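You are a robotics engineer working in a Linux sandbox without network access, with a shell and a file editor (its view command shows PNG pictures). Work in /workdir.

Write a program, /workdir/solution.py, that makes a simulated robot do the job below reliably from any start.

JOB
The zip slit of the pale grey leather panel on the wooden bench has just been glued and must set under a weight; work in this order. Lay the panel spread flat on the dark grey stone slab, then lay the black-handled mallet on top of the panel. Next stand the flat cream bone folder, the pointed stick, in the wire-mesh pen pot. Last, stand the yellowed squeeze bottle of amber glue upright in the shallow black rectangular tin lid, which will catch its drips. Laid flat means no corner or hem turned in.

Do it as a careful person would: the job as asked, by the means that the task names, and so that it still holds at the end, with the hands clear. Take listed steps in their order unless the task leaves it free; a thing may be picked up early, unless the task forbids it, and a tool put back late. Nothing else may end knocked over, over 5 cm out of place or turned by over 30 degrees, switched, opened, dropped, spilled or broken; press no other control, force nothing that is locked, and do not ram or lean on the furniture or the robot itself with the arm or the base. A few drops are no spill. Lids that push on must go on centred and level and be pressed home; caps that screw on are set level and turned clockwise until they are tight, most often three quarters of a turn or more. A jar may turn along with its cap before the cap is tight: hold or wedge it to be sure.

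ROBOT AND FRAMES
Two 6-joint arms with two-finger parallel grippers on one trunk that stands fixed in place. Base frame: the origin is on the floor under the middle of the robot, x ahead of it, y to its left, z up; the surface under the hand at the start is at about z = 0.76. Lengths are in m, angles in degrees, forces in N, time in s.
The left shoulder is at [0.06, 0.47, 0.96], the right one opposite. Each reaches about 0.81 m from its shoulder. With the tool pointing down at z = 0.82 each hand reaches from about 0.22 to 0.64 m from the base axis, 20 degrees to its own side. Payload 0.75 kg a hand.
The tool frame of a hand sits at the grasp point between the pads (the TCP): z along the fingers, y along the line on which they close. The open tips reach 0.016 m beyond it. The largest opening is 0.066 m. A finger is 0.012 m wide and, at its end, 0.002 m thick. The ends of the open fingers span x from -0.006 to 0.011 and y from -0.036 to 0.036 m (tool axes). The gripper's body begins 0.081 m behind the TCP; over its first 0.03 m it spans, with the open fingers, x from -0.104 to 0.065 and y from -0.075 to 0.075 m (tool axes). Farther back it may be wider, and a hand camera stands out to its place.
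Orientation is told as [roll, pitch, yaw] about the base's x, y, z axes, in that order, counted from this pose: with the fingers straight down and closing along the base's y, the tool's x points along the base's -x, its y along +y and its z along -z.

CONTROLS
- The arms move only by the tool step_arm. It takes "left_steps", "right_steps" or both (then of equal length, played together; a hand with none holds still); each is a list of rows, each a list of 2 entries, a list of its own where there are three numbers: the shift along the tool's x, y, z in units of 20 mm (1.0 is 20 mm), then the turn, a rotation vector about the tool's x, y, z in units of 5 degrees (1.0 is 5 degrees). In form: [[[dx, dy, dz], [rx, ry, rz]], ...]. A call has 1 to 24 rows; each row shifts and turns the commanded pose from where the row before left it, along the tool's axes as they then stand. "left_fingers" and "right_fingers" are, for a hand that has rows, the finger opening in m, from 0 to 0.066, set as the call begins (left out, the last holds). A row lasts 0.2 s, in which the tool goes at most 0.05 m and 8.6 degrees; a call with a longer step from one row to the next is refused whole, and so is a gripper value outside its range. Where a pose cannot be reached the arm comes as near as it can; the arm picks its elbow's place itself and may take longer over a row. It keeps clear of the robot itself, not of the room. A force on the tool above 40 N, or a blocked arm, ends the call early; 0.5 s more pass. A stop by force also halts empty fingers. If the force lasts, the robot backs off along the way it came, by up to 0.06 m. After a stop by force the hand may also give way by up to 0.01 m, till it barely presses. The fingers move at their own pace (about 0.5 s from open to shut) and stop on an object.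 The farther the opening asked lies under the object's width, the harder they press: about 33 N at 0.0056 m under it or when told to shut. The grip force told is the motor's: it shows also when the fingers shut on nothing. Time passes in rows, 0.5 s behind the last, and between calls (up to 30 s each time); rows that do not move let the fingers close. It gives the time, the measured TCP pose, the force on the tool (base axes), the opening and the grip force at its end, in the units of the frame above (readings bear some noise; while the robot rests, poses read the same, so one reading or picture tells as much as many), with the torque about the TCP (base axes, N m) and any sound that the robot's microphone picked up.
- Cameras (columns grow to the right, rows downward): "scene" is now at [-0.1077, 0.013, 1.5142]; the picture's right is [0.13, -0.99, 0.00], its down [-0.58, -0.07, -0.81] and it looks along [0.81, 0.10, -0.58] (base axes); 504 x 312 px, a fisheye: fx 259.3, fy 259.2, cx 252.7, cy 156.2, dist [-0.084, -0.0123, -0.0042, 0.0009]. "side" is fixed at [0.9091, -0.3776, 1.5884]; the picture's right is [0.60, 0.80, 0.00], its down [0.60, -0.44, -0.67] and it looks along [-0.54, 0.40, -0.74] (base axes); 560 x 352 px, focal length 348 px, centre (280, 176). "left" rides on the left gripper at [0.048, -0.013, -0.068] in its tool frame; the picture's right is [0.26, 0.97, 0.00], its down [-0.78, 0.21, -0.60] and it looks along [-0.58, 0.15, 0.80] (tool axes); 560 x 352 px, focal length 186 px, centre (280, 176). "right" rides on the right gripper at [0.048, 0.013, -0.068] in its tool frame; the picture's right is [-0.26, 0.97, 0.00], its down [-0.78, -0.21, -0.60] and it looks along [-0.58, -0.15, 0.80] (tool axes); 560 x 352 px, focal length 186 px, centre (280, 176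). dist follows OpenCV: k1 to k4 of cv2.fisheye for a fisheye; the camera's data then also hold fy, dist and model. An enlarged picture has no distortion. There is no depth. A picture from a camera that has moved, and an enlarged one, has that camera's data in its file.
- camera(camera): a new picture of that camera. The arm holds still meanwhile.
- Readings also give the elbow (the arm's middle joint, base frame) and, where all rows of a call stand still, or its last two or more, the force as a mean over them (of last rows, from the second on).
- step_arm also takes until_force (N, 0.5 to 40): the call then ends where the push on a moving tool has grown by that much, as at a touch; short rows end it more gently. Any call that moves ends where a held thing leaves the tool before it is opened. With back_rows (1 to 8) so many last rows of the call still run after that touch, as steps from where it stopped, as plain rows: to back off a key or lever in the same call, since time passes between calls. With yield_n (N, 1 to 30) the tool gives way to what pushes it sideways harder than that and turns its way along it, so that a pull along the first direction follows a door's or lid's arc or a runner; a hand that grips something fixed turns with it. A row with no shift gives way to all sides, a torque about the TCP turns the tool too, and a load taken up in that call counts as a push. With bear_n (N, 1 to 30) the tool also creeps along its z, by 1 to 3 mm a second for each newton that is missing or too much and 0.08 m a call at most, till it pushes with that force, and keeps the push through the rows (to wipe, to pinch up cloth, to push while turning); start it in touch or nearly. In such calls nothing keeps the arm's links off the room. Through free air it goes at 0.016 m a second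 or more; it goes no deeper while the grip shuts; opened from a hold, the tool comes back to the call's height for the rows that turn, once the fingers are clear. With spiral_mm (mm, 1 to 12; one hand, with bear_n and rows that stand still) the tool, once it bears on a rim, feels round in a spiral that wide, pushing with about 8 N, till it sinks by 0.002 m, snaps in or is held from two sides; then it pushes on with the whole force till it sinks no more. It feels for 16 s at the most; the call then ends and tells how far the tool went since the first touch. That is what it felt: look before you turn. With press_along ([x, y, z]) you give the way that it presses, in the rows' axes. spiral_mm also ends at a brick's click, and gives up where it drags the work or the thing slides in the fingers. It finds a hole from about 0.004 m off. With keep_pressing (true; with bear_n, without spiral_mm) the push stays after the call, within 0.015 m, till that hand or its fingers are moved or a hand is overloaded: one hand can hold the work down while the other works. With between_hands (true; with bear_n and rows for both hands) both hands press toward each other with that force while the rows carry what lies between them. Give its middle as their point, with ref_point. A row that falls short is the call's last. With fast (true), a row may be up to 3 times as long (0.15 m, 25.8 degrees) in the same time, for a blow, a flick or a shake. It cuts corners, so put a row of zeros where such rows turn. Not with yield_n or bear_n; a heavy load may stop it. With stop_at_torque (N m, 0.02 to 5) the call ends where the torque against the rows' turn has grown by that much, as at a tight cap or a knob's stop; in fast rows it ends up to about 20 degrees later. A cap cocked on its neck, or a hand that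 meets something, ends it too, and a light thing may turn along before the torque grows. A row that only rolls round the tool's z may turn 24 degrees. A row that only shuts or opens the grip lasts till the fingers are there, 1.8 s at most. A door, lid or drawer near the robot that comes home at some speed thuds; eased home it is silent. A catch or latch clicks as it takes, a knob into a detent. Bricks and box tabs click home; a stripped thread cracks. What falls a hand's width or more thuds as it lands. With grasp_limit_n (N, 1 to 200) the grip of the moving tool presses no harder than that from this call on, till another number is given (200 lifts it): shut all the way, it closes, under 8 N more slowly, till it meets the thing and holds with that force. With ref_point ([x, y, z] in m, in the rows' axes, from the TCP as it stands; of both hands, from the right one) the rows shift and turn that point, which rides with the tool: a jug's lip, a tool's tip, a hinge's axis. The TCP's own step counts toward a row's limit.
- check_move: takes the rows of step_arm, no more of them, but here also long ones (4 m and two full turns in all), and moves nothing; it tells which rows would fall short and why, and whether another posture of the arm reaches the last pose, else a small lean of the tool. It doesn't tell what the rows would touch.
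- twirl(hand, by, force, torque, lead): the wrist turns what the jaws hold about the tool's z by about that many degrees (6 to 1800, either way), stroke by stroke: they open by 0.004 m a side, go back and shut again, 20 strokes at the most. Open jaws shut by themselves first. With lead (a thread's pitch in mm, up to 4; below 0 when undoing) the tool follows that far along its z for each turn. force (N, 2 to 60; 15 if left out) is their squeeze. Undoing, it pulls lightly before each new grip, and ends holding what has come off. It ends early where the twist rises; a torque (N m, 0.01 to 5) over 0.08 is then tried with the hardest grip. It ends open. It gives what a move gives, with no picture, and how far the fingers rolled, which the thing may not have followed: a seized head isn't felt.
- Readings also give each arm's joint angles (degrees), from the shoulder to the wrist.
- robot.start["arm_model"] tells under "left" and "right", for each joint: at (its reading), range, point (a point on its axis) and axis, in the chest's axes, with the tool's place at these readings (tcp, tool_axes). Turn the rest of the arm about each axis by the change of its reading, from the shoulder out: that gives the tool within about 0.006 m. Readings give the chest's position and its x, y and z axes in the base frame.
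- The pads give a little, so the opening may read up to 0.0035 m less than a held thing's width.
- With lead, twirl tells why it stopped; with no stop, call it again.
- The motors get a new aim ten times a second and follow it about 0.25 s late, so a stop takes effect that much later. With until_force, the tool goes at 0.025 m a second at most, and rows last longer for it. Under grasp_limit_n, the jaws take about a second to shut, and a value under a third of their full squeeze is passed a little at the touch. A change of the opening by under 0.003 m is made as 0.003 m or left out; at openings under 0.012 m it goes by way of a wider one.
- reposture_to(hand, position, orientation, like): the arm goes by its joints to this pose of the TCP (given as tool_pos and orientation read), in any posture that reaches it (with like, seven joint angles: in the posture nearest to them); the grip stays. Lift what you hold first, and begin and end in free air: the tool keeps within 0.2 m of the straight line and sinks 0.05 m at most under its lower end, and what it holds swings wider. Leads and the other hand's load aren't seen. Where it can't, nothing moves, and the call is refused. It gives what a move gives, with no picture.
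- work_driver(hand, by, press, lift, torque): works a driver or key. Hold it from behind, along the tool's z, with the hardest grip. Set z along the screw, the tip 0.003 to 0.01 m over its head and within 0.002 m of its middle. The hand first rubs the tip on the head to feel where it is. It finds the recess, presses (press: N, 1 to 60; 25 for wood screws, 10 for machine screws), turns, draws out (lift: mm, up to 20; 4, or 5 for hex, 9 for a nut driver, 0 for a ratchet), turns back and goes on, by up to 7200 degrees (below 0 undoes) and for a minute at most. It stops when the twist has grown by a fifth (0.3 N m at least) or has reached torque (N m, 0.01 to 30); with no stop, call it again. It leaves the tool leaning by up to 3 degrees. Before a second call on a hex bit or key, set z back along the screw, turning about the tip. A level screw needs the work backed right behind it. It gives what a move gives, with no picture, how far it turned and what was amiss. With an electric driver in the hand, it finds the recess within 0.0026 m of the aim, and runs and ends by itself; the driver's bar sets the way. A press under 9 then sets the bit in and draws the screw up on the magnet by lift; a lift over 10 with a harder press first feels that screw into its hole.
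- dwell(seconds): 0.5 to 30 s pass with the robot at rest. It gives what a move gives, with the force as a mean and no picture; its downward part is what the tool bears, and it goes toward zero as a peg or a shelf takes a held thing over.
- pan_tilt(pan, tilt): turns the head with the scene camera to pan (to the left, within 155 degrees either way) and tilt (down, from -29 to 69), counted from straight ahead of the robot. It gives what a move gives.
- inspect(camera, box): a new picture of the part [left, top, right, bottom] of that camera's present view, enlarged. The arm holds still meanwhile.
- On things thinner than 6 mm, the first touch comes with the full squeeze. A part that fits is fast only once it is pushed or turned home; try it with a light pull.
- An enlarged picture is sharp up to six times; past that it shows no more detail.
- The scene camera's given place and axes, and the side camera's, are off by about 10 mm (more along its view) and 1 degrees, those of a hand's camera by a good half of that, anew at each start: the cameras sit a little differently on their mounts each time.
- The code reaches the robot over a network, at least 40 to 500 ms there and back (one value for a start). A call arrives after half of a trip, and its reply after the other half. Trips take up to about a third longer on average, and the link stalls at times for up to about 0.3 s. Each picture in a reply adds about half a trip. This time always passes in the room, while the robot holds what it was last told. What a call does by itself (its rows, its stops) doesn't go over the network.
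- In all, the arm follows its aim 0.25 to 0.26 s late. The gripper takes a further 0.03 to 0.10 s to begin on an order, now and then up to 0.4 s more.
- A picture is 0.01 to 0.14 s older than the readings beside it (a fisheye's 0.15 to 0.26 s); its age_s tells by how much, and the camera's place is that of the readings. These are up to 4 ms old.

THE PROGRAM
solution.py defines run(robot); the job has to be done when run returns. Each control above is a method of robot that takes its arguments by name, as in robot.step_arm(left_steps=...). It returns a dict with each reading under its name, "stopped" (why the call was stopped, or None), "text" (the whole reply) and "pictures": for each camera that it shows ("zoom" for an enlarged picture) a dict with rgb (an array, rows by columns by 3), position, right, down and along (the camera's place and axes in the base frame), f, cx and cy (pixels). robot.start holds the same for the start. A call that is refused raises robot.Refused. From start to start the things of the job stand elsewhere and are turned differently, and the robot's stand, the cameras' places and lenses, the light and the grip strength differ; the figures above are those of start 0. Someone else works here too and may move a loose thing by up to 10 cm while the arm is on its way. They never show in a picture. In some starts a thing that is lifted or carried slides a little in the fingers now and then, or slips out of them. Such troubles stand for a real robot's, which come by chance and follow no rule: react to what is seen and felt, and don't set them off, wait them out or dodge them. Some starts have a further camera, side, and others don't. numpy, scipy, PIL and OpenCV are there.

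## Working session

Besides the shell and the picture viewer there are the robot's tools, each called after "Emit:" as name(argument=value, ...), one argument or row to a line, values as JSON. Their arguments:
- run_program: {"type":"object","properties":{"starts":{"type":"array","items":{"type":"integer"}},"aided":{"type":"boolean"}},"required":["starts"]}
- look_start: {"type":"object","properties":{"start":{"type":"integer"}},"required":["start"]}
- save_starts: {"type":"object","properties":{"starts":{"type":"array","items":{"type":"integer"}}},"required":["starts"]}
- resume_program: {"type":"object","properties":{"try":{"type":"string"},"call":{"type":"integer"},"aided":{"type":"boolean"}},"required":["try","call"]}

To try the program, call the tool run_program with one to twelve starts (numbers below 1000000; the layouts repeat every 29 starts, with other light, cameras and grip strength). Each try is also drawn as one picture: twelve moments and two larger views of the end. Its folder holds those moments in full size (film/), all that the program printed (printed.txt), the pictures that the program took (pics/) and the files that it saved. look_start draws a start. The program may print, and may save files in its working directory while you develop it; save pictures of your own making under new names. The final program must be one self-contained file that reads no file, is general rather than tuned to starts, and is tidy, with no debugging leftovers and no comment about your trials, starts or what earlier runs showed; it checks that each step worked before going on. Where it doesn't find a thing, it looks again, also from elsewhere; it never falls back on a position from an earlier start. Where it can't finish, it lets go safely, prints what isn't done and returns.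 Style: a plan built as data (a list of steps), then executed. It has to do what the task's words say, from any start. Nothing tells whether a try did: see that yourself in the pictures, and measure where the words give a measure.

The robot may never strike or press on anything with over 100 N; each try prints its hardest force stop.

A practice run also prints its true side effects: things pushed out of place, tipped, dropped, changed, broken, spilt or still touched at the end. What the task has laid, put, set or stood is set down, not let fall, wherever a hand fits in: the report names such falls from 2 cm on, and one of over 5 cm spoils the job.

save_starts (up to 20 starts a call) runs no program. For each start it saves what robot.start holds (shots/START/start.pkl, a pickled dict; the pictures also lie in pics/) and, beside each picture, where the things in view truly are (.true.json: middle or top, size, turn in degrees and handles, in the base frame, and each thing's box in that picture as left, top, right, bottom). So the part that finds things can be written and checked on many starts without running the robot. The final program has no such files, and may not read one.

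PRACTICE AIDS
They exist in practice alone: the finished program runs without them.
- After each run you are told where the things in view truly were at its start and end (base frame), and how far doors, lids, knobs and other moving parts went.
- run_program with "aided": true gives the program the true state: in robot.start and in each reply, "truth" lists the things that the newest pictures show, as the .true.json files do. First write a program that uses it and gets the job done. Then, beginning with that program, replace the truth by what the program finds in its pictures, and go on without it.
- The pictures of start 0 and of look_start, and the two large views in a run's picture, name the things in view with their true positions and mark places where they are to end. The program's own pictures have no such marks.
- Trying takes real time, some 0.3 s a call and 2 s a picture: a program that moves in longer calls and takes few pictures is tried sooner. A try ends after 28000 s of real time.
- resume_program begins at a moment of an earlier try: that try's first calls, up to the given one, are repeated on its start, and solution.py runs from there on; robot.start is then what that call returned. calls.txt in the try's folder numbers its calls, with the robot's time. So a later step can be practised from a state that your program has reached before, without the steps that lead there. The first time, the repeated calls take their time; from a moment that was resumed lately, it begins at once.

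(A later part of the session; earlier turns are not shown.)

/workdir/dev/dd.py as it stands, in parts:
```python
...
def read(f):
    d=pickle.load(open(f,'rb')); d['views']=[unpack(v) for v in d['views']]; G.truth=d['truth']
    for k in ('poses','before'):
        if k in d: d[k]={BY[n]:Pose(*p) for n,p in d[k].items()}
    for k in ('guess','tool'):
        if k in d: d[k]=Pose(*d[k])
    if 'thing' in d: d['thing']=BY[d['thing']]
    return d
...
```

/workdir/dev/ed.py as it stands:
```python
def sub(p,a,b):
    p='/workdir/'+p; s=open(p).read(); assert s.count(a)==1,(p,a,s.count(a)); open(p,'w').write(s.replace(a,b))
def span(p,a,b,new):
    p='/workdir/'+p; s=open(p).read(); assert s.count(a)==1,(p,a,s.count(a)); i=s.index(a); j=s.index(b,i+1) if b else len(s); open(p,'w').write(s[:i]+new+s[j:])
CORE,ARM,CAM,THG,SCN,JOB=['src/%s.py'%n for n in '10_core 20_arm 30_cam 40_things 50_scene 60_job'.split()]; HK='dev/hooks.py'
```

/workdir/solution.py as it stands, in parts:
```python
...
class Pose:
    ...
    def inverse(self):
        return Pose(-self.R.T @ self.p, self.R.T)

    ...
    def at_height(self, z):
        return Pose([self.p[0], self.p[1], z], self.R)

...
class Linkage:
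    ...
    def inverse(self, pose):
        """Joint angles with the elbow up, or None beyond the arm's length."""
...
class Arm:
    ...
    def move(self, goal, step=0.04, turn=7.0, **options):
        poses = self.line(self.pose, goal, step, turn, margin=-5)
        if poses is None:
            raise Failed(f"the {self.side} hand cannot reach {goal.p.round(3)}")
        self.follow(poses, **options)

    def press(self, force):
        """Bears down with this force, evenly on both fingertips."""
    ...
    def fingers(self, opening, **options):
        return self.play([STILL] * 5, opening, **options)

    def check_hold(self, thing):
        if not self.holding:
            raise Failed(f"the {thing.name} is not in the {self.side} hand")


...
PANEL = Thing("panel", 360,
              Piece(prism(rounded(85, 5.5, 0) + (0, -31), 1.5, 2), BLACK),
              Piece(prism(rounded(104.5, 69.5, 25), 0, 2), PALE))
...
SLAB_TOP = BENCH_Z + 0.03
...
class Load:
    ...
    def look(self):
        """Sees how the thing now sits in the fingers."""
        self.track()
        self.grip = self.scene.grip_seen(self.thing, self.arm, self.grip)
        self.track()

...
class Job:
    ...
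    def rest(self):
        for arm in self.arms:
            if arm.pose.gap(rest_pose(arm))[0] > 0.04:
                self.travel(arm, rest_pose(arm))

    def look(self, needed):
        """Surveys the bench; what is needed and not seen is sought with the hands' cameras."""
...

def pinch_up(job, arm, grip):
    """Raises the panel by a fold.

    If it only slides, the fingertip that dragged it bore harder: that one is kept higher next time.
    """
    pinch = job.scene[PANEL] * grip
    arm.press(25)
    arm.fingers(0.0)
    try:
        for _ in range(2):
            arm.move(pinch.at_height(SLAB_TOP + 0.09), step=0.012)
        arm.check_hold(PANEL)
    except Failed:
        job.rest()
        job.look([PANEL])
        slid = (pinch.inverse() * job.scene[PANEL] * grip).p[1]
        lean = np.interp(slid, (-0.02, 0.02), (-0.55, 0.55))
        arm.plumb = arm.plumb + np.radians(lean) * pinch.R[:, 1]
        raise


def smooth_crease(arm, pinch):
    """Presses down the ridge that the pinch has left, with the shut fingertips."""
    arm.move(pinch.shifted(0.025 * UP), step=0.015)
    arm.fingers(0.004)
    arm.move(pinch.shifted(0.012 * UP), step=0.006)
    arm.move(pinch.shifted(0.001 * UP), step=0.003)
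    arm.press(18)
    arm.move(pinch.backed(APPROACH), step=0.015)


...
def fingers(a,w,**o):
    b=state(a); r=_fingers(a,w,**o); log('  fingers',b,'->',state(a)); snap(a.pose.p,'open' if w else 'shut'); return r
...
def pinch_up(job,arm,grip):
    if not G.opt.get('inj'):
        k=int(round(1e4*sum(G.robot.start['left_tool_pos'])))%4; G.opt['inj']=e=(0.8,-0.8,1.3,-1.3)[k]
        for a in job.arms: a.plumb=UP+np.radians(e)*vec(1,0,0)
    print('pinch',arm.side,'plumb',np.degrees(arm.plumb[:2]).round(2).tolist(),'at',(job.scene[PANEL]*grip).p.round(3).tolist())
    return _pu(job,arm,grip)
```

Emit:
run_program(
  starts=[224,208,221,137,8,116,117,119,115,114],
  aided=true,
)

```text
start 224: the program ran to its end; ended at 132 s after 101 calls; force stops 0; side effects: none; picture: runs/055_start224/film.png
truly, at the start (base frame, m): bag panel in work middle [0.28, -0.317, 0.761], its own corners [[0.191, -0.234, 0.761], [0.222, -0.423, 0.762], [0.353, -0.402, 0.761], [0.322, -0.213, 0.761]], 100% lying open; granite slab top [0.337, -0.088, 0.789], turned 86.0 degrees; two-faced mallet middle [0.763, -0.171, 0.772], turned 93.0 degrees; blunt bone folder middle [0.261, 0.107, 0.763], turned -31.0 degrees; pen pot top [0.43, 0.16, 0.764], turned 154.0 degrees; used glue bottle middle [0.511, 0.044, 0.819], turned -106.0 degrees; ink pad lid top [0.403, -0.43, 0.764], turned -96.0 degrees; nozzle cap of the used glue bottle middle [0.511, 0.044, 0.898], turned -106.0 degrees; pen pot middle [0.43, 0.16, 0.809], turned 154.0 degrees; granite slab middle [0.337, -0.088, 0.775], turned 86.0 degrees; pad of work tickets middle [0.63, 0.185, 0.763], turned -84.0 degrees; lift-off lid of the ink pad middle [0.403, -0.43, 0.765], turned -96.0 degrees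; pencil middle [0.58, 0.36, 0.764], turned -80.0 degrees
truly, at the end (base frame, m): bag panel in work middle [0.341, -0.088, 0.791], its own corners [[0.274, 0.012, 0.791], [0.262, -0.179, 0.791], [0.394, -0.186, 0.791], [0.403, 0.005, 0.792]], 100% lying open; granite slab top [0.337, -0.088, 0.789], turned 86.0 degrees; two-faced mallet middle [0.763, -0.171, 0.772], turned 93.0 degrees; blunt bone folder middle [0.261, 0.107, 0.763], turned -31.0 degrees; pen pot top [0.43, 0.16, 0.764], turned 154.0 degrees; used glue bottle middle [0.511, 0.044, 0.819], turned -106.0 degrees; ink pad lid top [0.403, -0.43, 0.764], turned -96.0 degrees; lift-off lid of the ink pad middle [0.403, -0.43, 0.765], turned -96.0 degrees; glue brush middle [0.335, -0.776, 0.765], turned -87.0 degrees; lid of the glue pot middle [0.36, -0.85, 0.818], turned -90.0 degrees; glue pot middle [0.36, -0.85, 0.791], turned -90.0 degrees
pinch right plumb [0.8, 0.0] at [0.248, -0.237, 0.777]
The job is done.

start 208: the program ran to its end; ended at 202 s after 177 calls; force stops 0; side effects: none; picture: runs/055_start208/film.png
truly, at the start (base frame, m): bag panel in work middle [0.33, -0.267, 0.761], its own corners [[0.241, -0.184, 0.761], [0.272, -0.373, 0.762], [0.403, -0.352, 0.761], [0.372, -0.163, 0.761]], 100% lying open; granite slab top [0.388, -0.016, 0.789], turned 175.0 degrees; two-faced mallet middle [0.685, -0.191, 0.772], turned 113.0 degrees; blunt bone folder middle [0.324, 0.148, 0.763], turned 23.0 degrees; pen pot top [0.506, 0.166, 0.764], turned 55.0 degrees; used glue bottle middle [0.627, 0.118, 0.819], turned 74.0 degrees; ink pad lid top [0.473, -0.317, 0.764], turned 111.0 degrees; granite slab middle [0.388, -0.016, 0.775], turned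 175.0 degrees; pen pot middle [0.506, 0.166, 0.809], turned 55.0 degrees; nozzle cap of the used glue bottle middle [0.627, 0.118, 0.898], turned 74.0 degrees; lift-off lid of the ink pad middle [0.473, -0.317, 0.765], turned 111.0 degrees; pad of work tickets middle [0.68, 0.235, 0.763], turned -84.0 degrees
truly, at the end (base frame, m): bag panel in work middle [0.398, -0.016, 0.791], its own corners [[0.335, 0.087, 0.791], [0.316, -0.104, 0.791], [0.448, -0.116, 0.791], [0.463, 0.075, 0.791]], 100% lying open; granite slab top [0.388, -0.016, 0.789], turned 175.0 degrees; two-faced mallet middle [0.685, -0.191, 0.772], turned 113.0 degrees; blunt bone folder middle [0.324, 0.148, 0.763], turned 23.0 degrees; pen pot top [0.506, 0.166, 0.764], turned 55.0 degrees; used glue bottle middle [0.627, 0.118, 0.819], turned 74.0 degrees; ink pad lid top [0.473, -0.317, 0.764], turned 111.0 degrees; glue brush middle [0.385, -0.726, 0.765], turned -87.0 degrees; lift-off lid of the ink pad middle [0.473, -0.317, 0.765], turned 111.0 degrees; lid of the glue pot middle [0.41, -0.8, 0.818], turned -90.0 degrees; glue pot middle [0.41, -0.8, 0.791], turned -90.0 degrees
pinch right plumb [1.3, 0.0] at [0.299, -0.189, 0.777]
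While trying to bring the panel onto the slab: the panel is not in the right hand.
pinch right plumb [0.78, -0.09] at [0.281, -0.194, 0.777]
While trying to bring the panel onto the slab: the panel is not in the right hand.
pinch right plumb [0.42, -0.19] at [0.269, -0.197, 0.777]
The job is done.

start 221: the program ran to its end; ended at 241 s after 190 calls; force stops 0; side effects: none; picture: runs/055_start221/film.png
truly, at the start (base frame, m): bag panel in work middle [0.33, -0.267, 0.761], its own corners [[0.241, -0.184, 0.761], [0.272, -0.373, 0.762], [0.403, -0.352, 0.761], [0.372, -0.163, 0.761]], 100% lying open; granite slab top [0.361, 0.001, 0.789], turned 13.0 degrees; two-faced mallet middle [0.675, -0.25, 0.772], turned 82.0 degrees; blunt bone folder middle [0.336, 0.291, 0.763], turned 174.0 degrees; pen pot top [0.559, 0.216, 0.764], turned 54.0 degrees; used glue bottle middle [0.581, 0.069, 0.819], turned 66.0 degrees; ink pad lid top [0.465, -0.28, 0.764], turned -90.0 degrees; granite slab middle [0.361, 0.001, 0.775], turned 13.0 degrees; nozzle cap of the used glue bottle middle [0.581, 0.069, 0.898], turned 66.0 degrees; pen pot middle [0.559, 0.216, 0.809], turned 54.0 degrees; lift-off lid of the ink pad middle [0.465, -0.28, 0.765], turned -90.0 degrees; pad of work tickets middle [0.68, 0.235, 0.763], turned -84.0 degrees
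truly, at the end (base frame, m): bag panel in work middle [0.367, -0.001, 0.791], its own corners [[0.276, 0.077, 0.791], [0.315, -0.11, 0.791], [0.445, -0.081, 0.791], [0.401, 0.105, 0.791]], 100% lying open; granite slab top [0.361, 0.001, 0.789], turned 13.0 degrees; two-faced mallet middle [0.675, -0.25, 0.772], turned 82.0 degrees; blunt bone folder middle [0.336, 0.291, 0.763], turned 174.0 degrees; pen pot top [0.559, 0.216, 0.764], turned 54.0 degrees; used glue bottle middle [0.581, 0.069, 0.819], turned 66.0 degrees; ink pad lid top [0.465, -0.28, 0.764], turned -90.0 degrees; glue brush middle [0.385, -0.726, 0.765], turned -87.0 degrees; lid of the glue pot middle [0.41, -0.8, 0.818], turned -90.0 degrees; lift-off lid of the ink pad middle [0.465, -0.28, 0.765], turned -90.0 degrees; glue pot middle [0.41, -0.8, 0.791], turned -90.0 degrees
pinch right plumb [-0.8, 0.0] at [0.294, -0.187, 0.777]
While trying to bring the panel onto the slab: the panel is not in the right hand.
pinch right plumb [-0.26, 0.09] at [0.316, -0.179, 0.778]
While trying to bring the panel onto the slab: stopped in row 4 (right hand): the held thing left the tool.
pinch right plumb [0.26, 0.13] at [0.335, -0.175, 0.778]
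The job is done.

start 137: the program ran to its end; ended at 127 s after 128 calls; force stops 0; side effects: none; picture: runs/055_start137/film.png
truly, at the start (base frame, m): bag panel in work middle [0.28, -0.317, 0.761], its own corners [[0.191, -0.234, 0.761], [0.222, -0.423, 0.762], [0.353, -0.402, 0.761], [0.322, -0.213, 0.761]], 100% lying open; granite slab top [0.337, -0.088, 0.789], turned 86.0 degrees; two-faced mallet middle [0.763, -0.171, 0.772], turned 93.0 degrees; blunt bone folder middle [0.261, 0.107, 0.763], turned -31.0 degrees; pen pot top [0.43, 0.16, 0.764], turned 154.0 degrees; used glue bottle middle [0.511, 0.044, 0.819], turned -106.0 degrees; ink pad lid top [0.403, -0.43, 0.764], turned -96.0 degrees; nozzle cap of the used glue bottle middle [0.511, 0.044, 0.898], turned -106.0 degrees; granite slab middle [0.337, -0.088, 0.775], turned 86.0 degrees; lift-off lid of the ink pad middle [0.403, -0.43, 0.765], turned -96.0 degrees; pen pot middle [0.43, 0.16, 0.809], turned 154.0 degrees
truly, at the end (base frame, m): bag panel in work middle [0.347, -0.084, 0.791], its own corners [[0.283, 0.018, 0.791], [0.265, -0.173, 0.791], [0.397, -0.184, 0.791], [0.411, 0.007, 0.791]], 100% lying open; granite slab top [0.337, -0.088, 0.789], turned 86.0 degrees; two-faced mallet middle [0.763, -0.171, 0.772], turned 93.0 degrees; blunt bone folder middle [0.261, 0.107, 0.763], turned -31.0 degrees; pen pot top [0.43, 0.16, 0.764], turned 154.0 degrees; used glue bottle middle [0.511, 0.044, 0.819], turned -106.0 degrees; ink pad lid top [0.403, -0.43, 0.764], turned -96.0 degrees; lift-off lid of the ink pad middle [0.403, -0.43, 0.765], turned -96.0 degrees; glue brush middle [0.335, -0.776, 0.765], turned -87.0 degrees; lid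 of the glue pot middle [0.36, -0.85, 0.818], turned -90.0 degrees
pinch right plumb [0.8, 0.0] at [0.247, -0.237, 0.777]
While trying to bring the panel onto the slab: the panel is not in the right hand.
pinch right plumb [0.33, -0.08] at [0.231, -0.245, 0.778]
The job is done.

start 8: the program ran to its end; ended at 108 s after 111 calls; force stops 0; side effects: none; picture: runs/055_start8/film.png
truly, at the start (base frame, m): bag panel in work middle [0.33, -0.317, 0.761], its own corners [[0.241, -0.234, 0.761], [0.272, -0.423, 0.762], [0.403, -0.402, 0.761], [0.372, -0.213, 0.761]], 100% lying open; granite slab top [0.349, -0.057, 0.789], turned -55.0 degrees; two-faced mallet middle [0.744, -0.24, 0.772], turned 42.0 degrees; blunt bone folder middle [0.357, 0.139, 0.763], turned 4.0 degrees; pen pot top [0.547, 0.128, 0.764], turned -98.0 degrees; used glue bottle middle [0.683, 0.004, 0.819], turned 128.0 degrees; ink pad lid top [0.465, -0.33, 0.764], turned -90.0 degrees; granite slab middle [0.349, -0.057, 0.775], turned -55.0 degrees; pen pot middle [0.547, 0.128, 0.809], turned -98.0 degrees; nozzle cap of the used glue bottle middle [0.683, 0.004, 0.898], turned 128.0 degrees; lift-off lid of the ink pad middle [0.465, -0.33, 0.765], turned -90.0 degrees; pad of work tickets middle [0.68, 0.185, 0.763], turned -84.0 degrees
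truly, at the end (base frame, m): bag panel in work middle [0.352, -0.055, 0.791], its own corners [[0.237, -0.019, 0.791], [0.347, -0.176, 0.791], [0.455, -0.1, 0.791], [0.343, 0.056, 0.791]], 100% lying open; granite slab top [0.349, -0.057, 0.789], turned -55.0 degrees; two-faced mallet middle [0.744, -0.24, 0.772], turned 42.0 degrees; blunt bone folder middle [0.357, 0.139, 0.763], turned 4.0 degrees; pen pot top [0.547, 0.128, 0.764], turned -98.0 degrees; used glue bottle middle [0.683, 0.004, 0.819], turned 128.0 degrees; ink pad lid top [0.465, -0.33, 0.764], turned -90.0 degrees; lift-off lid of the ink pad middle [0.465, -0.33, 0.765], turned -90.0 degrees; glue brush middle [0.385, -0.776, 0.765], turned -87.0 degrees; lid of the glue pot middle [0.41, -0.85, 0.818], turned -90.0 degrees
pinch right plumb [1.3, 0.0] at [0.293, -0.239, 0.777]
While trying to bring the panel onto the slab: the panel is not in the right hand.
pinch right plumb [0.81, -0.08] at [0.276, -0.243, 0.777]
The job is done.

start 116: the program ran to its end; ended at 102 s after 67 calls; force stops 0; side effects: none; picture: runs/055_start116/film.png
truly, at the start (base frame, m): bag panel in work middle [0.28, -0.117, 0.761], its own corners [[0.191, -0.034, 0.761], [0.222, -0.223, 0.762], [0.353, -0.202, 0.761], [0.322, -0.013, 0.761]], 100% lying open; granite slab top [0.301, 0.117, 0.789], turned -86.0 degrees; two-faced mallet middle [0.694, 0.076, 0.772], turned 67.0 degrees; blunt bone folder middle [0.251, 0.302, 0.763], turned -138.0 degrees; pen pot top [0.446, 0.379, 0.764], turned 83.0 degrees; used glue bottle middle [0.645, 0.251, 0.819], turned 134.0 degrees; ink pad lid top [0.535, -0.123, 0.764], turned -34.0 degrees; pen pot middle [0.446, 0.379,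 0.809], turned 83.0 degrees; nozzle cap of the used glue bottle middle [0.645, 0.251, 0.898], turned 134.0 degrees; granite slab middle [0.301, 0.117, 0.775], turned -86.0 degrees; lift-off lid of the ink pad middle [0.535, -0.123, 0.765], turned -34.0 degrees; pad of work tickets middle [0.63, 0.385, 0.763], turned -84.0 degrees; pencil middle [0.58, 0.56, 0.764], turned -80.0 degrees; rubber stamp middle [0.67, 0.56, 0.799], turned -85.0 degrees
truly, at the end (base frame, m): bag panel in work middle [0.304, 0.12, 0.791], its own corners [[0.228, 0.214, 0.792], [0.233, 0.022, 0.791], [0.365, 0.027, 0.791], [0.357, 0.218, 0.791]], 100% lying open; granite slab top [0.301, 0.117, 0.789], turned -86.0 degrees; two-faced mallet middle [0.694, 0.076, 0.772], turned 67.0 degrees; blunt bone folder middle [0.251, 0.302, 0.763], turned -138.0 degrees; pen pot top [0.446, 0.379, 0.764], turned 83.0 degrees; used glue bottle middle [0.645, 0.251, 0.819], turned 134.0 degrees; ink pad lid top [0.535, -0.123, 0.764], turned -34.0 degrees; lid of the glue pot middle [0.36, -0.65, 0.818], turned -90.0 degrees; glue brush middle [0.335, -0.576, 0.765], turned -87.0 degrees; glue pot middle [0.36, -0.65, 0.791], turned -90.0 degrees; pen pot middle [0.446, 0.379, 0.809], turned 83.0 degrees; nozzle cap of the new glue bottle middle [0.5, -0.65, 0.898], turned -70.0 degrees; steel star stamp middle [0.33, -0.719, 0.767], turned -90.0 degrees; new glue bottle middle [0.5, -0.65, 0.819], turned -70.0 degrees; crepe rubber block middle [0.54, -0.57, 0.769], turned -70.0 degrees; pencil middle [0.58, 0.56, 0.764], turned -80.0 degrees
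pinch left plumb [-0.8, 0.0] at [0.247, -0.037, 0.777]
The job is done.

start 117: the program ran to its end; ended at 131 s after 140 calls; force stops 0; side effects: none; picture: runs/055_start117/film.png
truly, at the start (base frame, m): bag panel in work middle [0.28, -0.267, 0.761], its own corners [[0.191, -0.184, 0.761], [0.222, -0.373, 0.762], [0.353, -0.352, 0.761], [0.322, -0.163, 0.761]], 100% lying open; granite slab top [0.323, 0.023, 0.789], turned 174.0 degrees; two-faced mallet middle [0.642, -0.055, 0.772], turned 127.0 degrees; blunt bone folder middle [0.29, 0.174, 0.763], turned 178.0 degrees; pen pot top [0.514, 0.248, 0.764], turned -135.0 degrees; used glue bottle middle [0.503, 0.119, 0.819], turned 7.0 degrees; ink pad lid top [0.537, -0.337, 0.764], turned -73.0 degrees; nozzle cap of the used glue bottle middle [0.503, 0.119, 0.898], turned 7.0 degrees; granite slab middle [0.323, 0.023, 0.775], turned 174.0 degrees; pen pot middle [0.514, 0.248, 0.809], turned -135.0 degrees; pad of work tickets middle [0.63, 0.235, 0.763], turned -84.0 degrees; lift-off lid of the ink pad middle [0.537, -0.337, 0.765], turned -73.0 degrees; pencil middle [0.58, 0.41, 0.764], turned -80.0 degrees
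truly, at the end (base frame, m): bag panel in work middle [0.332, 0.018, 0.791], its own corners [[0.271, 0.121, 0.791], [0.248, -0.069, 0.791], [0.38, -0.083, 0.791], [0.399, 0.107, 0.791]], 100% lying open; granite slab top [0.323, 0.023, 0.789], turned 174.0 degrees; two-faced mallet middle [0.642, -0.055, 0.772], turned 127.0 degrees; blunt bone folder middle [0.29, 0.174, 0.763], turned 178.0 degrees; used glue bottle middle [0.503, 0.119, 0.819], turned 7.0 degrees; ink pad lid top [0.537, -0.337, 0.764], turned -73.0 degrees; glue brush middle [0.335, -0.726, 0.765], turned -87.0 degrees; lid of the glue pot middle [0.36, -0.8, 0.818], turned -90.0 degrees; glue pot middle [0.36, -0.8, 0.791], turned -90.0 degrees; nozzle cap of the new glue bottle middle [0.5, -0.8, 0.898], turned -70.0 degrees; pen pot middle [0.514, 0.248, 0.809], turned -135.0 degrees; pencil middle [0.58, 0.41, 0.764], turned -80.0 degrees; lift-off lid of the ink pad middle [0.537, -0.337, 0.765], turned -73.0 degrees
pinch right plumb [1.3, 0.0] at [0.243, -0.186, 0.777]
While trying to bring the panel onto the slab: the panel is not in the right hand.
pinch right plumb [0.83, -0.08] at [0.228, -0.196, 0.779]
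The job is done.

start 119: the program ran to its end; ended at 157 s after 133 calls; force stops 0; side effects: none; picture: runs/055_start119/film.png
truly, at the start (base frame, m): bag panel in work middle [0.28, -0.217, 0.761], its own corners [[0.191, -0.134, 0.761], [0.222, -0.323, 0.762], [0.353, -0.302, 0.761], [0.322, -0.113, 0.761]], 100% lying open; granite slab top [0.335, 0.023, 0.789], turned 99.0 degrees; two-faced mallet middle [0.598, -0.227, 0.772], turned -8.0 degrees; blunt bone folder middle [0.306, 0.312, 0.763], turned -140.0 degrees; pen pot top [0.448, 0.248, 0.764], turned 139.0 degrees; used glue bottle middle [0.666, 0.118, 0.819], turned -122.0 degrees; ink pad lid top [0.415, -0.23, 0.764], turned -90.0 degrees; pen pot middle [0.448, 0.248, 0.809], turned 139.0 degrees; granite slab middle [0.335, 0.023, 0.775], turned 99.0 degrees; nozzle cap of the used glue bottle middle [0.666, 0.118, 0.898], turned -122.0 degrees; lift-off lid of the ink pad middle [0.415, -0.23, 0.765], turned -90.0 degrees; pad of work tickets middle [0.63, 0.285, 0.763], turned -84.0 degrees; pencil middle [0.58, 0.46, 0.764], turned -80.0 degrees
truly, at the end (base frame, m): bag panel in work middle [0.349, 0.022, 0.791], its own corners [[0.263, 0.106, 0.791], [0.29, -0.084, 0.791], [0.421, -0.064, 0.791], [0.39, 0.125, 0.791]], 100% lying open; granite slab top [0.335, 0.023, 0.789], turned 99.0 degrees; two-faced mallet middle [0.598, -0.227, 0.772], turned -8.0 degrees; blunt bone folder middle [0.306, 0.312, 0.763], turned -140.0 degrees; pen pot top [0.448, 0.248, 0.764], turned 139.0 degrees; used glue bottle middle [0.666, 0.118, 0.819], turned -122.0 degrees; ink pad lid top [0.415, -0.23, 0.764], turned -90.0 degrees; glue brush middle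 [0.335, -0.676, 0.765], turned -87.0 degrees; lid of the glue pot middle [0.36, -0.75, 0.818], turned -90.0 degrees; glue pot middle [0.36, -0.75, 0.791], turned -90.0 degrees; nozzle cap of the new glue bottle middle [0.5, -0.75, 0.898], turned -70.0 degrees; pen pot middle [0.448, 0.248, 0.809], turned 139.0 degrees; new glue bottle middle [0.5, -0.75, 0.819], turned -70.0 degrees; steel star stamp middle [0.33, -0.819, 0.767], turned -90.0 degrees; lift-off lid of the ink pad middle [0.415, -0.23, 0.765], turned -90.0 degrees; pencil middle [0.58, 0.46, 0.764], turned -80.0 degrees
pinch right plumb [-0.8, 0.0] at [0.242, -0.138, 0.777]
The job is done.

start 115: the program ran to its end; ended at 104 s after 102 calls; force stops 0; side effects: none; picture: runs/055_start115/film.png
truly, at the start (base frame, m): bag panel in work middle [0.28, -0.317, 0.761], its own corners [[0.191, -0.234, 0.761], [0.222, -0.423, 0.762], [0.353, -0.402, 0.761], [0.322, -0.213, 0.761]], 100% lying open; granite slab top [0.325, -0.02, 0.789], turned -89.0 degrees; two-faced mallet middle [0.637, -0.152, 0.772], turned 110.0 degrees; blunt bone folder middle [0.278, 0.215, 0.763], turned -99.0 degrees; pen pot top [0.452, 0.213, 0.764], turned -35.0 degrees; used glue bottle middle [0.622, 0.037, 0.819], turned -167.0 degrees; ink pad lid top [0.415, -0.33, 0.764], turned -90.0 degrees; granite slab middle [0.325, -0.02, 0.775], turned -89.0 degrees; pen pot middle [0.452, 0.213, 0.809], turned -35.0 degrees; nozzle cap of the used glue bottle middle [0.622, 0.037, 0.898], turned -167.0 degrees; lift-off lid of the ink pad middle [0.415, -0.33, 0.765], turned -90.0 degrees; pad of work tickets middle [0.63, 0.185, 0.763], turned -84.0 degrees
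truly, at the end (base frame, m): bag panel in work middle [0.33, -0.023, 0.791], its own corners [[0.256, 0.072, 0.791], [0.257, -0.12, 0.791], [0.39, -0.117, 0.791], [0.385, 0.074, 0.791]], 100% lying open; granite slab top [0.325, -0.02, 0.789], turned -89.0 degrees; two-faced mallet middle [0.637, -0.152, 0.772], turned 110.0 degrees; blunt bone folder middle [0.278, 0.215, 0.763], turned -99.0 degrees; pen pot top [0.452, 0.213, 0.764], turned -35.0 degrees; used glue bottle middle [0.622, 0.037, 0.819], turned -167.0 degrees; ink pad lid top [0.415, -0.33, 0.764], turned -90.0 degrees; lift-off lid of the ink pad middle [0.415, -0.33, 0.765], turned -90.0 degrees; glue brush middle [0.335, -0.776, 0.765], turned -87.0 degrees; lid of the glue pot middle [0.36, -0.85, 0.818], turned -90.0 degrees; pen pot middle [0.452, 0.213, 0.809], turned -35.0 degrees
pinch right plumb [1.3, 0.0] at [0.25, -0.241, 0.777]
While trying to bring the panel onto the slab: the panel is not in the right hand.
pinch right plumb [0.77, -0.08] at [0.232, -0.25, 0.778]
The job is done.

start 114: the program ran to its end; ended at 163 s after 115 calls; force stops 0; side effects: none; picture: runs/055_start114/film.png
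truly, at the start (base frame, m): bag panel in work middle [0.33, -0.167, 0.761], its own corners [[0.241, -0.084, 0.761], [0.272, -0.273, 0.762], [0.403, -0.252, 0.761], [0.372, -0.063, 0.761]], 100% lying open; granite slab top [0.362, 0.057, 0.789], turned -92.0 degrees; two-faced mallet middle [0.724, -0.105, 0.772], turned 123.0 degrees; blunt bone folder middle [0.349, 0.333, 0.763], turned -132.0 degrees; used glue bottle middle [0.657, 0.14, 0.819], turned -161.0 degrees; ink pad lid top [0.483, -0.269, 0.764], turned 167.0 degrees; pen pot middle [0.509, 0.247, 0.809], turned 154.0 degrees; granite slab middle [0.362, 0.057, 0.775], turned -92.0 degrees; lift-off lid of the ink pad middle [0.483, -0.269, 0.765], turned 167.0 degrees; nozzle cap of the used glue bottle middle [0.657, 0.14, 0.898], turned -161.0 degrees; pad of work tickets middle [0.68, 0.335, 0.763], turned -84.0 degrees
truly, at the end (base frame, m): bag panel in work middle [0.364, 0.064, 0.791], its own corners [[0.301, 0.166, 0.791], [0.281, -0.024, 0.791], [0.413, -0.037, 0.791], [0.43, 0.154, 0.791]], 100% lying open; granite slab top [0.362, 0.057, 0.789], turned -92.0 degrees; two-faced mallet middle [0.724, -0.105, 0.772], turned 123.0 degrees; blunt bone folder middle [0.349, 0.333, 0.763], turned -132.0 degrees; pen pot top [0.509, 0.247, 0.764], turned 154.0 degrees; used glue bottle middle [0.657, 0.14, 0.819], turned -161.0 degrees; ink pad lid top [0.483, -0.269, 0.764], turned 167.0 degrees; glue brush middle [0.385, -0.626, 0.765], turned -87.0 degrees; lid of the glue pot middle [0.41, -0.7, 0.818], turned -90.0 degrees; glue pot middle [0.41, -0.7, 0.791], turned -90.0 degrees; nozzle cap of the new glue bottle middle [0.55, -0.7, 0.898], turned -70.0 degrees; steel star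 stamp middle [0.38, -0.769, 0.767], turned -90.0 degrees; lift-off lid of the ink pad middle [0.483, -0.269, 0.765], turned 167.0 degrees; new glue bottle middle [0.55, -0.7, 0.819], turned -70.0 degrees; pen pot middle [0.509, 0.247, 0.809], turned 154.0 degrees
pinch left plumb [-1.3, 0.0] at [0.293, -0.086, 0.778]
While trying to bring the panel onto the slab: stopped in row 8 (left hand): the held thing left the tool.
pinch left plumb [-0.98, 0.05] at [0.305, -0.085, 0.778]
The job is done.
```

```bash
cd /workdir && python - <<'EOF'
exec(open('/workdir/dev/ed.py').read())
span(JOB,"def pinch_up(job, arm, grip):","def smooth_crease",'''def pinch_up(job, arm, grip):
    """Gathers a fold between the fingertips and raises the panel by it."""
    pinch = job.scene[PANEL] * grip
    arm.press(25)
    arm.fingers(0.0)
    try:
        for _ in range(2):
            arm.move(pinch.at_height(SLAB_TOP + 0.09), step=0.012)
        arm.check_hold(PANEL)
    except Failed:
        if not arm.holding:
            even_out(job, arm, pinch, grip)
        raise


def even_out(job, arm, pinch, grip):
    """Sees which fingertip dragged the panel in a missed pinch; that one bears less from now on."""
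    job.rest()
    job.look([PANEL])
    slid = (pinch.inverse() * job.scene[PANEL] * grip).p[1]
    lean = np.interp(slid, (-0.02, 0.02), (-0.55, 0.55))
    arm.plumb = arm.plumb + np.radians(lean) * pinch.R[:, 1]


''')
EOF
cat src/*.py > solution.py; awk 'length>100' solution.py; python -m pyflakes solution.py 2>&1 | head; python -c "import solution"; rm -rf src_v5; cp -r src src_v5; grep -n -A52 "^def pull_panel_onto_slab" solution.py | tail -38; grep -n -E "truth|open\(|pickle|import " solution.py
```

```text
python3.13: No module named pyflakes
1601-
1602-    job.reach_for(arm, PANEL, grip, short=0.001)
1603-    if not scene.has_stayed(SLAB, arm):
1604-        raise Moved("the slab is no longer where it was")
1605-    pinch_up(job, arm, grip)
1606-    goal, ahead = target * grip, heading(bearing(end * target.R[:, 0]))
1607-    hang_free = scene.inset(SLAB, scene[PANEL].p) > 0 or not scene.support[PANEL]
1608-    for height, to_go, step in UNFOLDING_LEGS if hang_free else LAYING_LEGS:
1609-        arm.check_hold(PANEL)
1610-        arm.move(raised(arm, goal.shifted(height * UP - to_go * ahead), 0), step=step, turn=4)
1611-    arm.fingers(OPENING[PANEL])
1612-    smooth_crease(arm, goal)
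1613-
1614-
1615-def pinch_up(job, arm, grip):
1616-    """Gathers a fold between the fingertips and raises the panel by it."""
1617-    pinch = job.scene[PANEL] * grip
1618-    arm.press(25)
1619-    arm.fingers(0.0)
1620-    try:
1621-        for _ in range(2):
1622-            arm.move(pinch.at_height(SLAB_TOP + 0.09), step=0.012)
1623-        arm.check_hold(PANEL)
1624-    except Failed:
1625-        if not arm.holding:
1626-            even_out(job, arm, pinch, grip)
1627-        raise
1628-
1629-
1630-def even_out(job, arm, pinch, grip):
1631-    """Sees which fingertip dragged the panel in a missed pinch; that one bears less from now on."""
1632-    job.rest()
1633-    job.look([PANEL])
1634-    slid = (pinch.inverse() * job.scene[PANEL] * grip).p[1]
1635-    lean = np.interp(slid, (-0.02, 0.02), (-0.55, 0.55))
1636-    arm.plumb = arm.plumb + np.radians(lean) * pinch.R[:, 1]
1637-
1638-
8:from collections import namedtuple
9:from heapq import heappop, heappush
10:from itertools import islice, product
12:import cv2
13:import numpy as np
14:from scipy.ndimage import gaussian_filter1d
15:from scipy.optimize import least_squares
16:from scipy.spatial import ConvexHull
17:from scipy.spatial.transform import Rotation
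```

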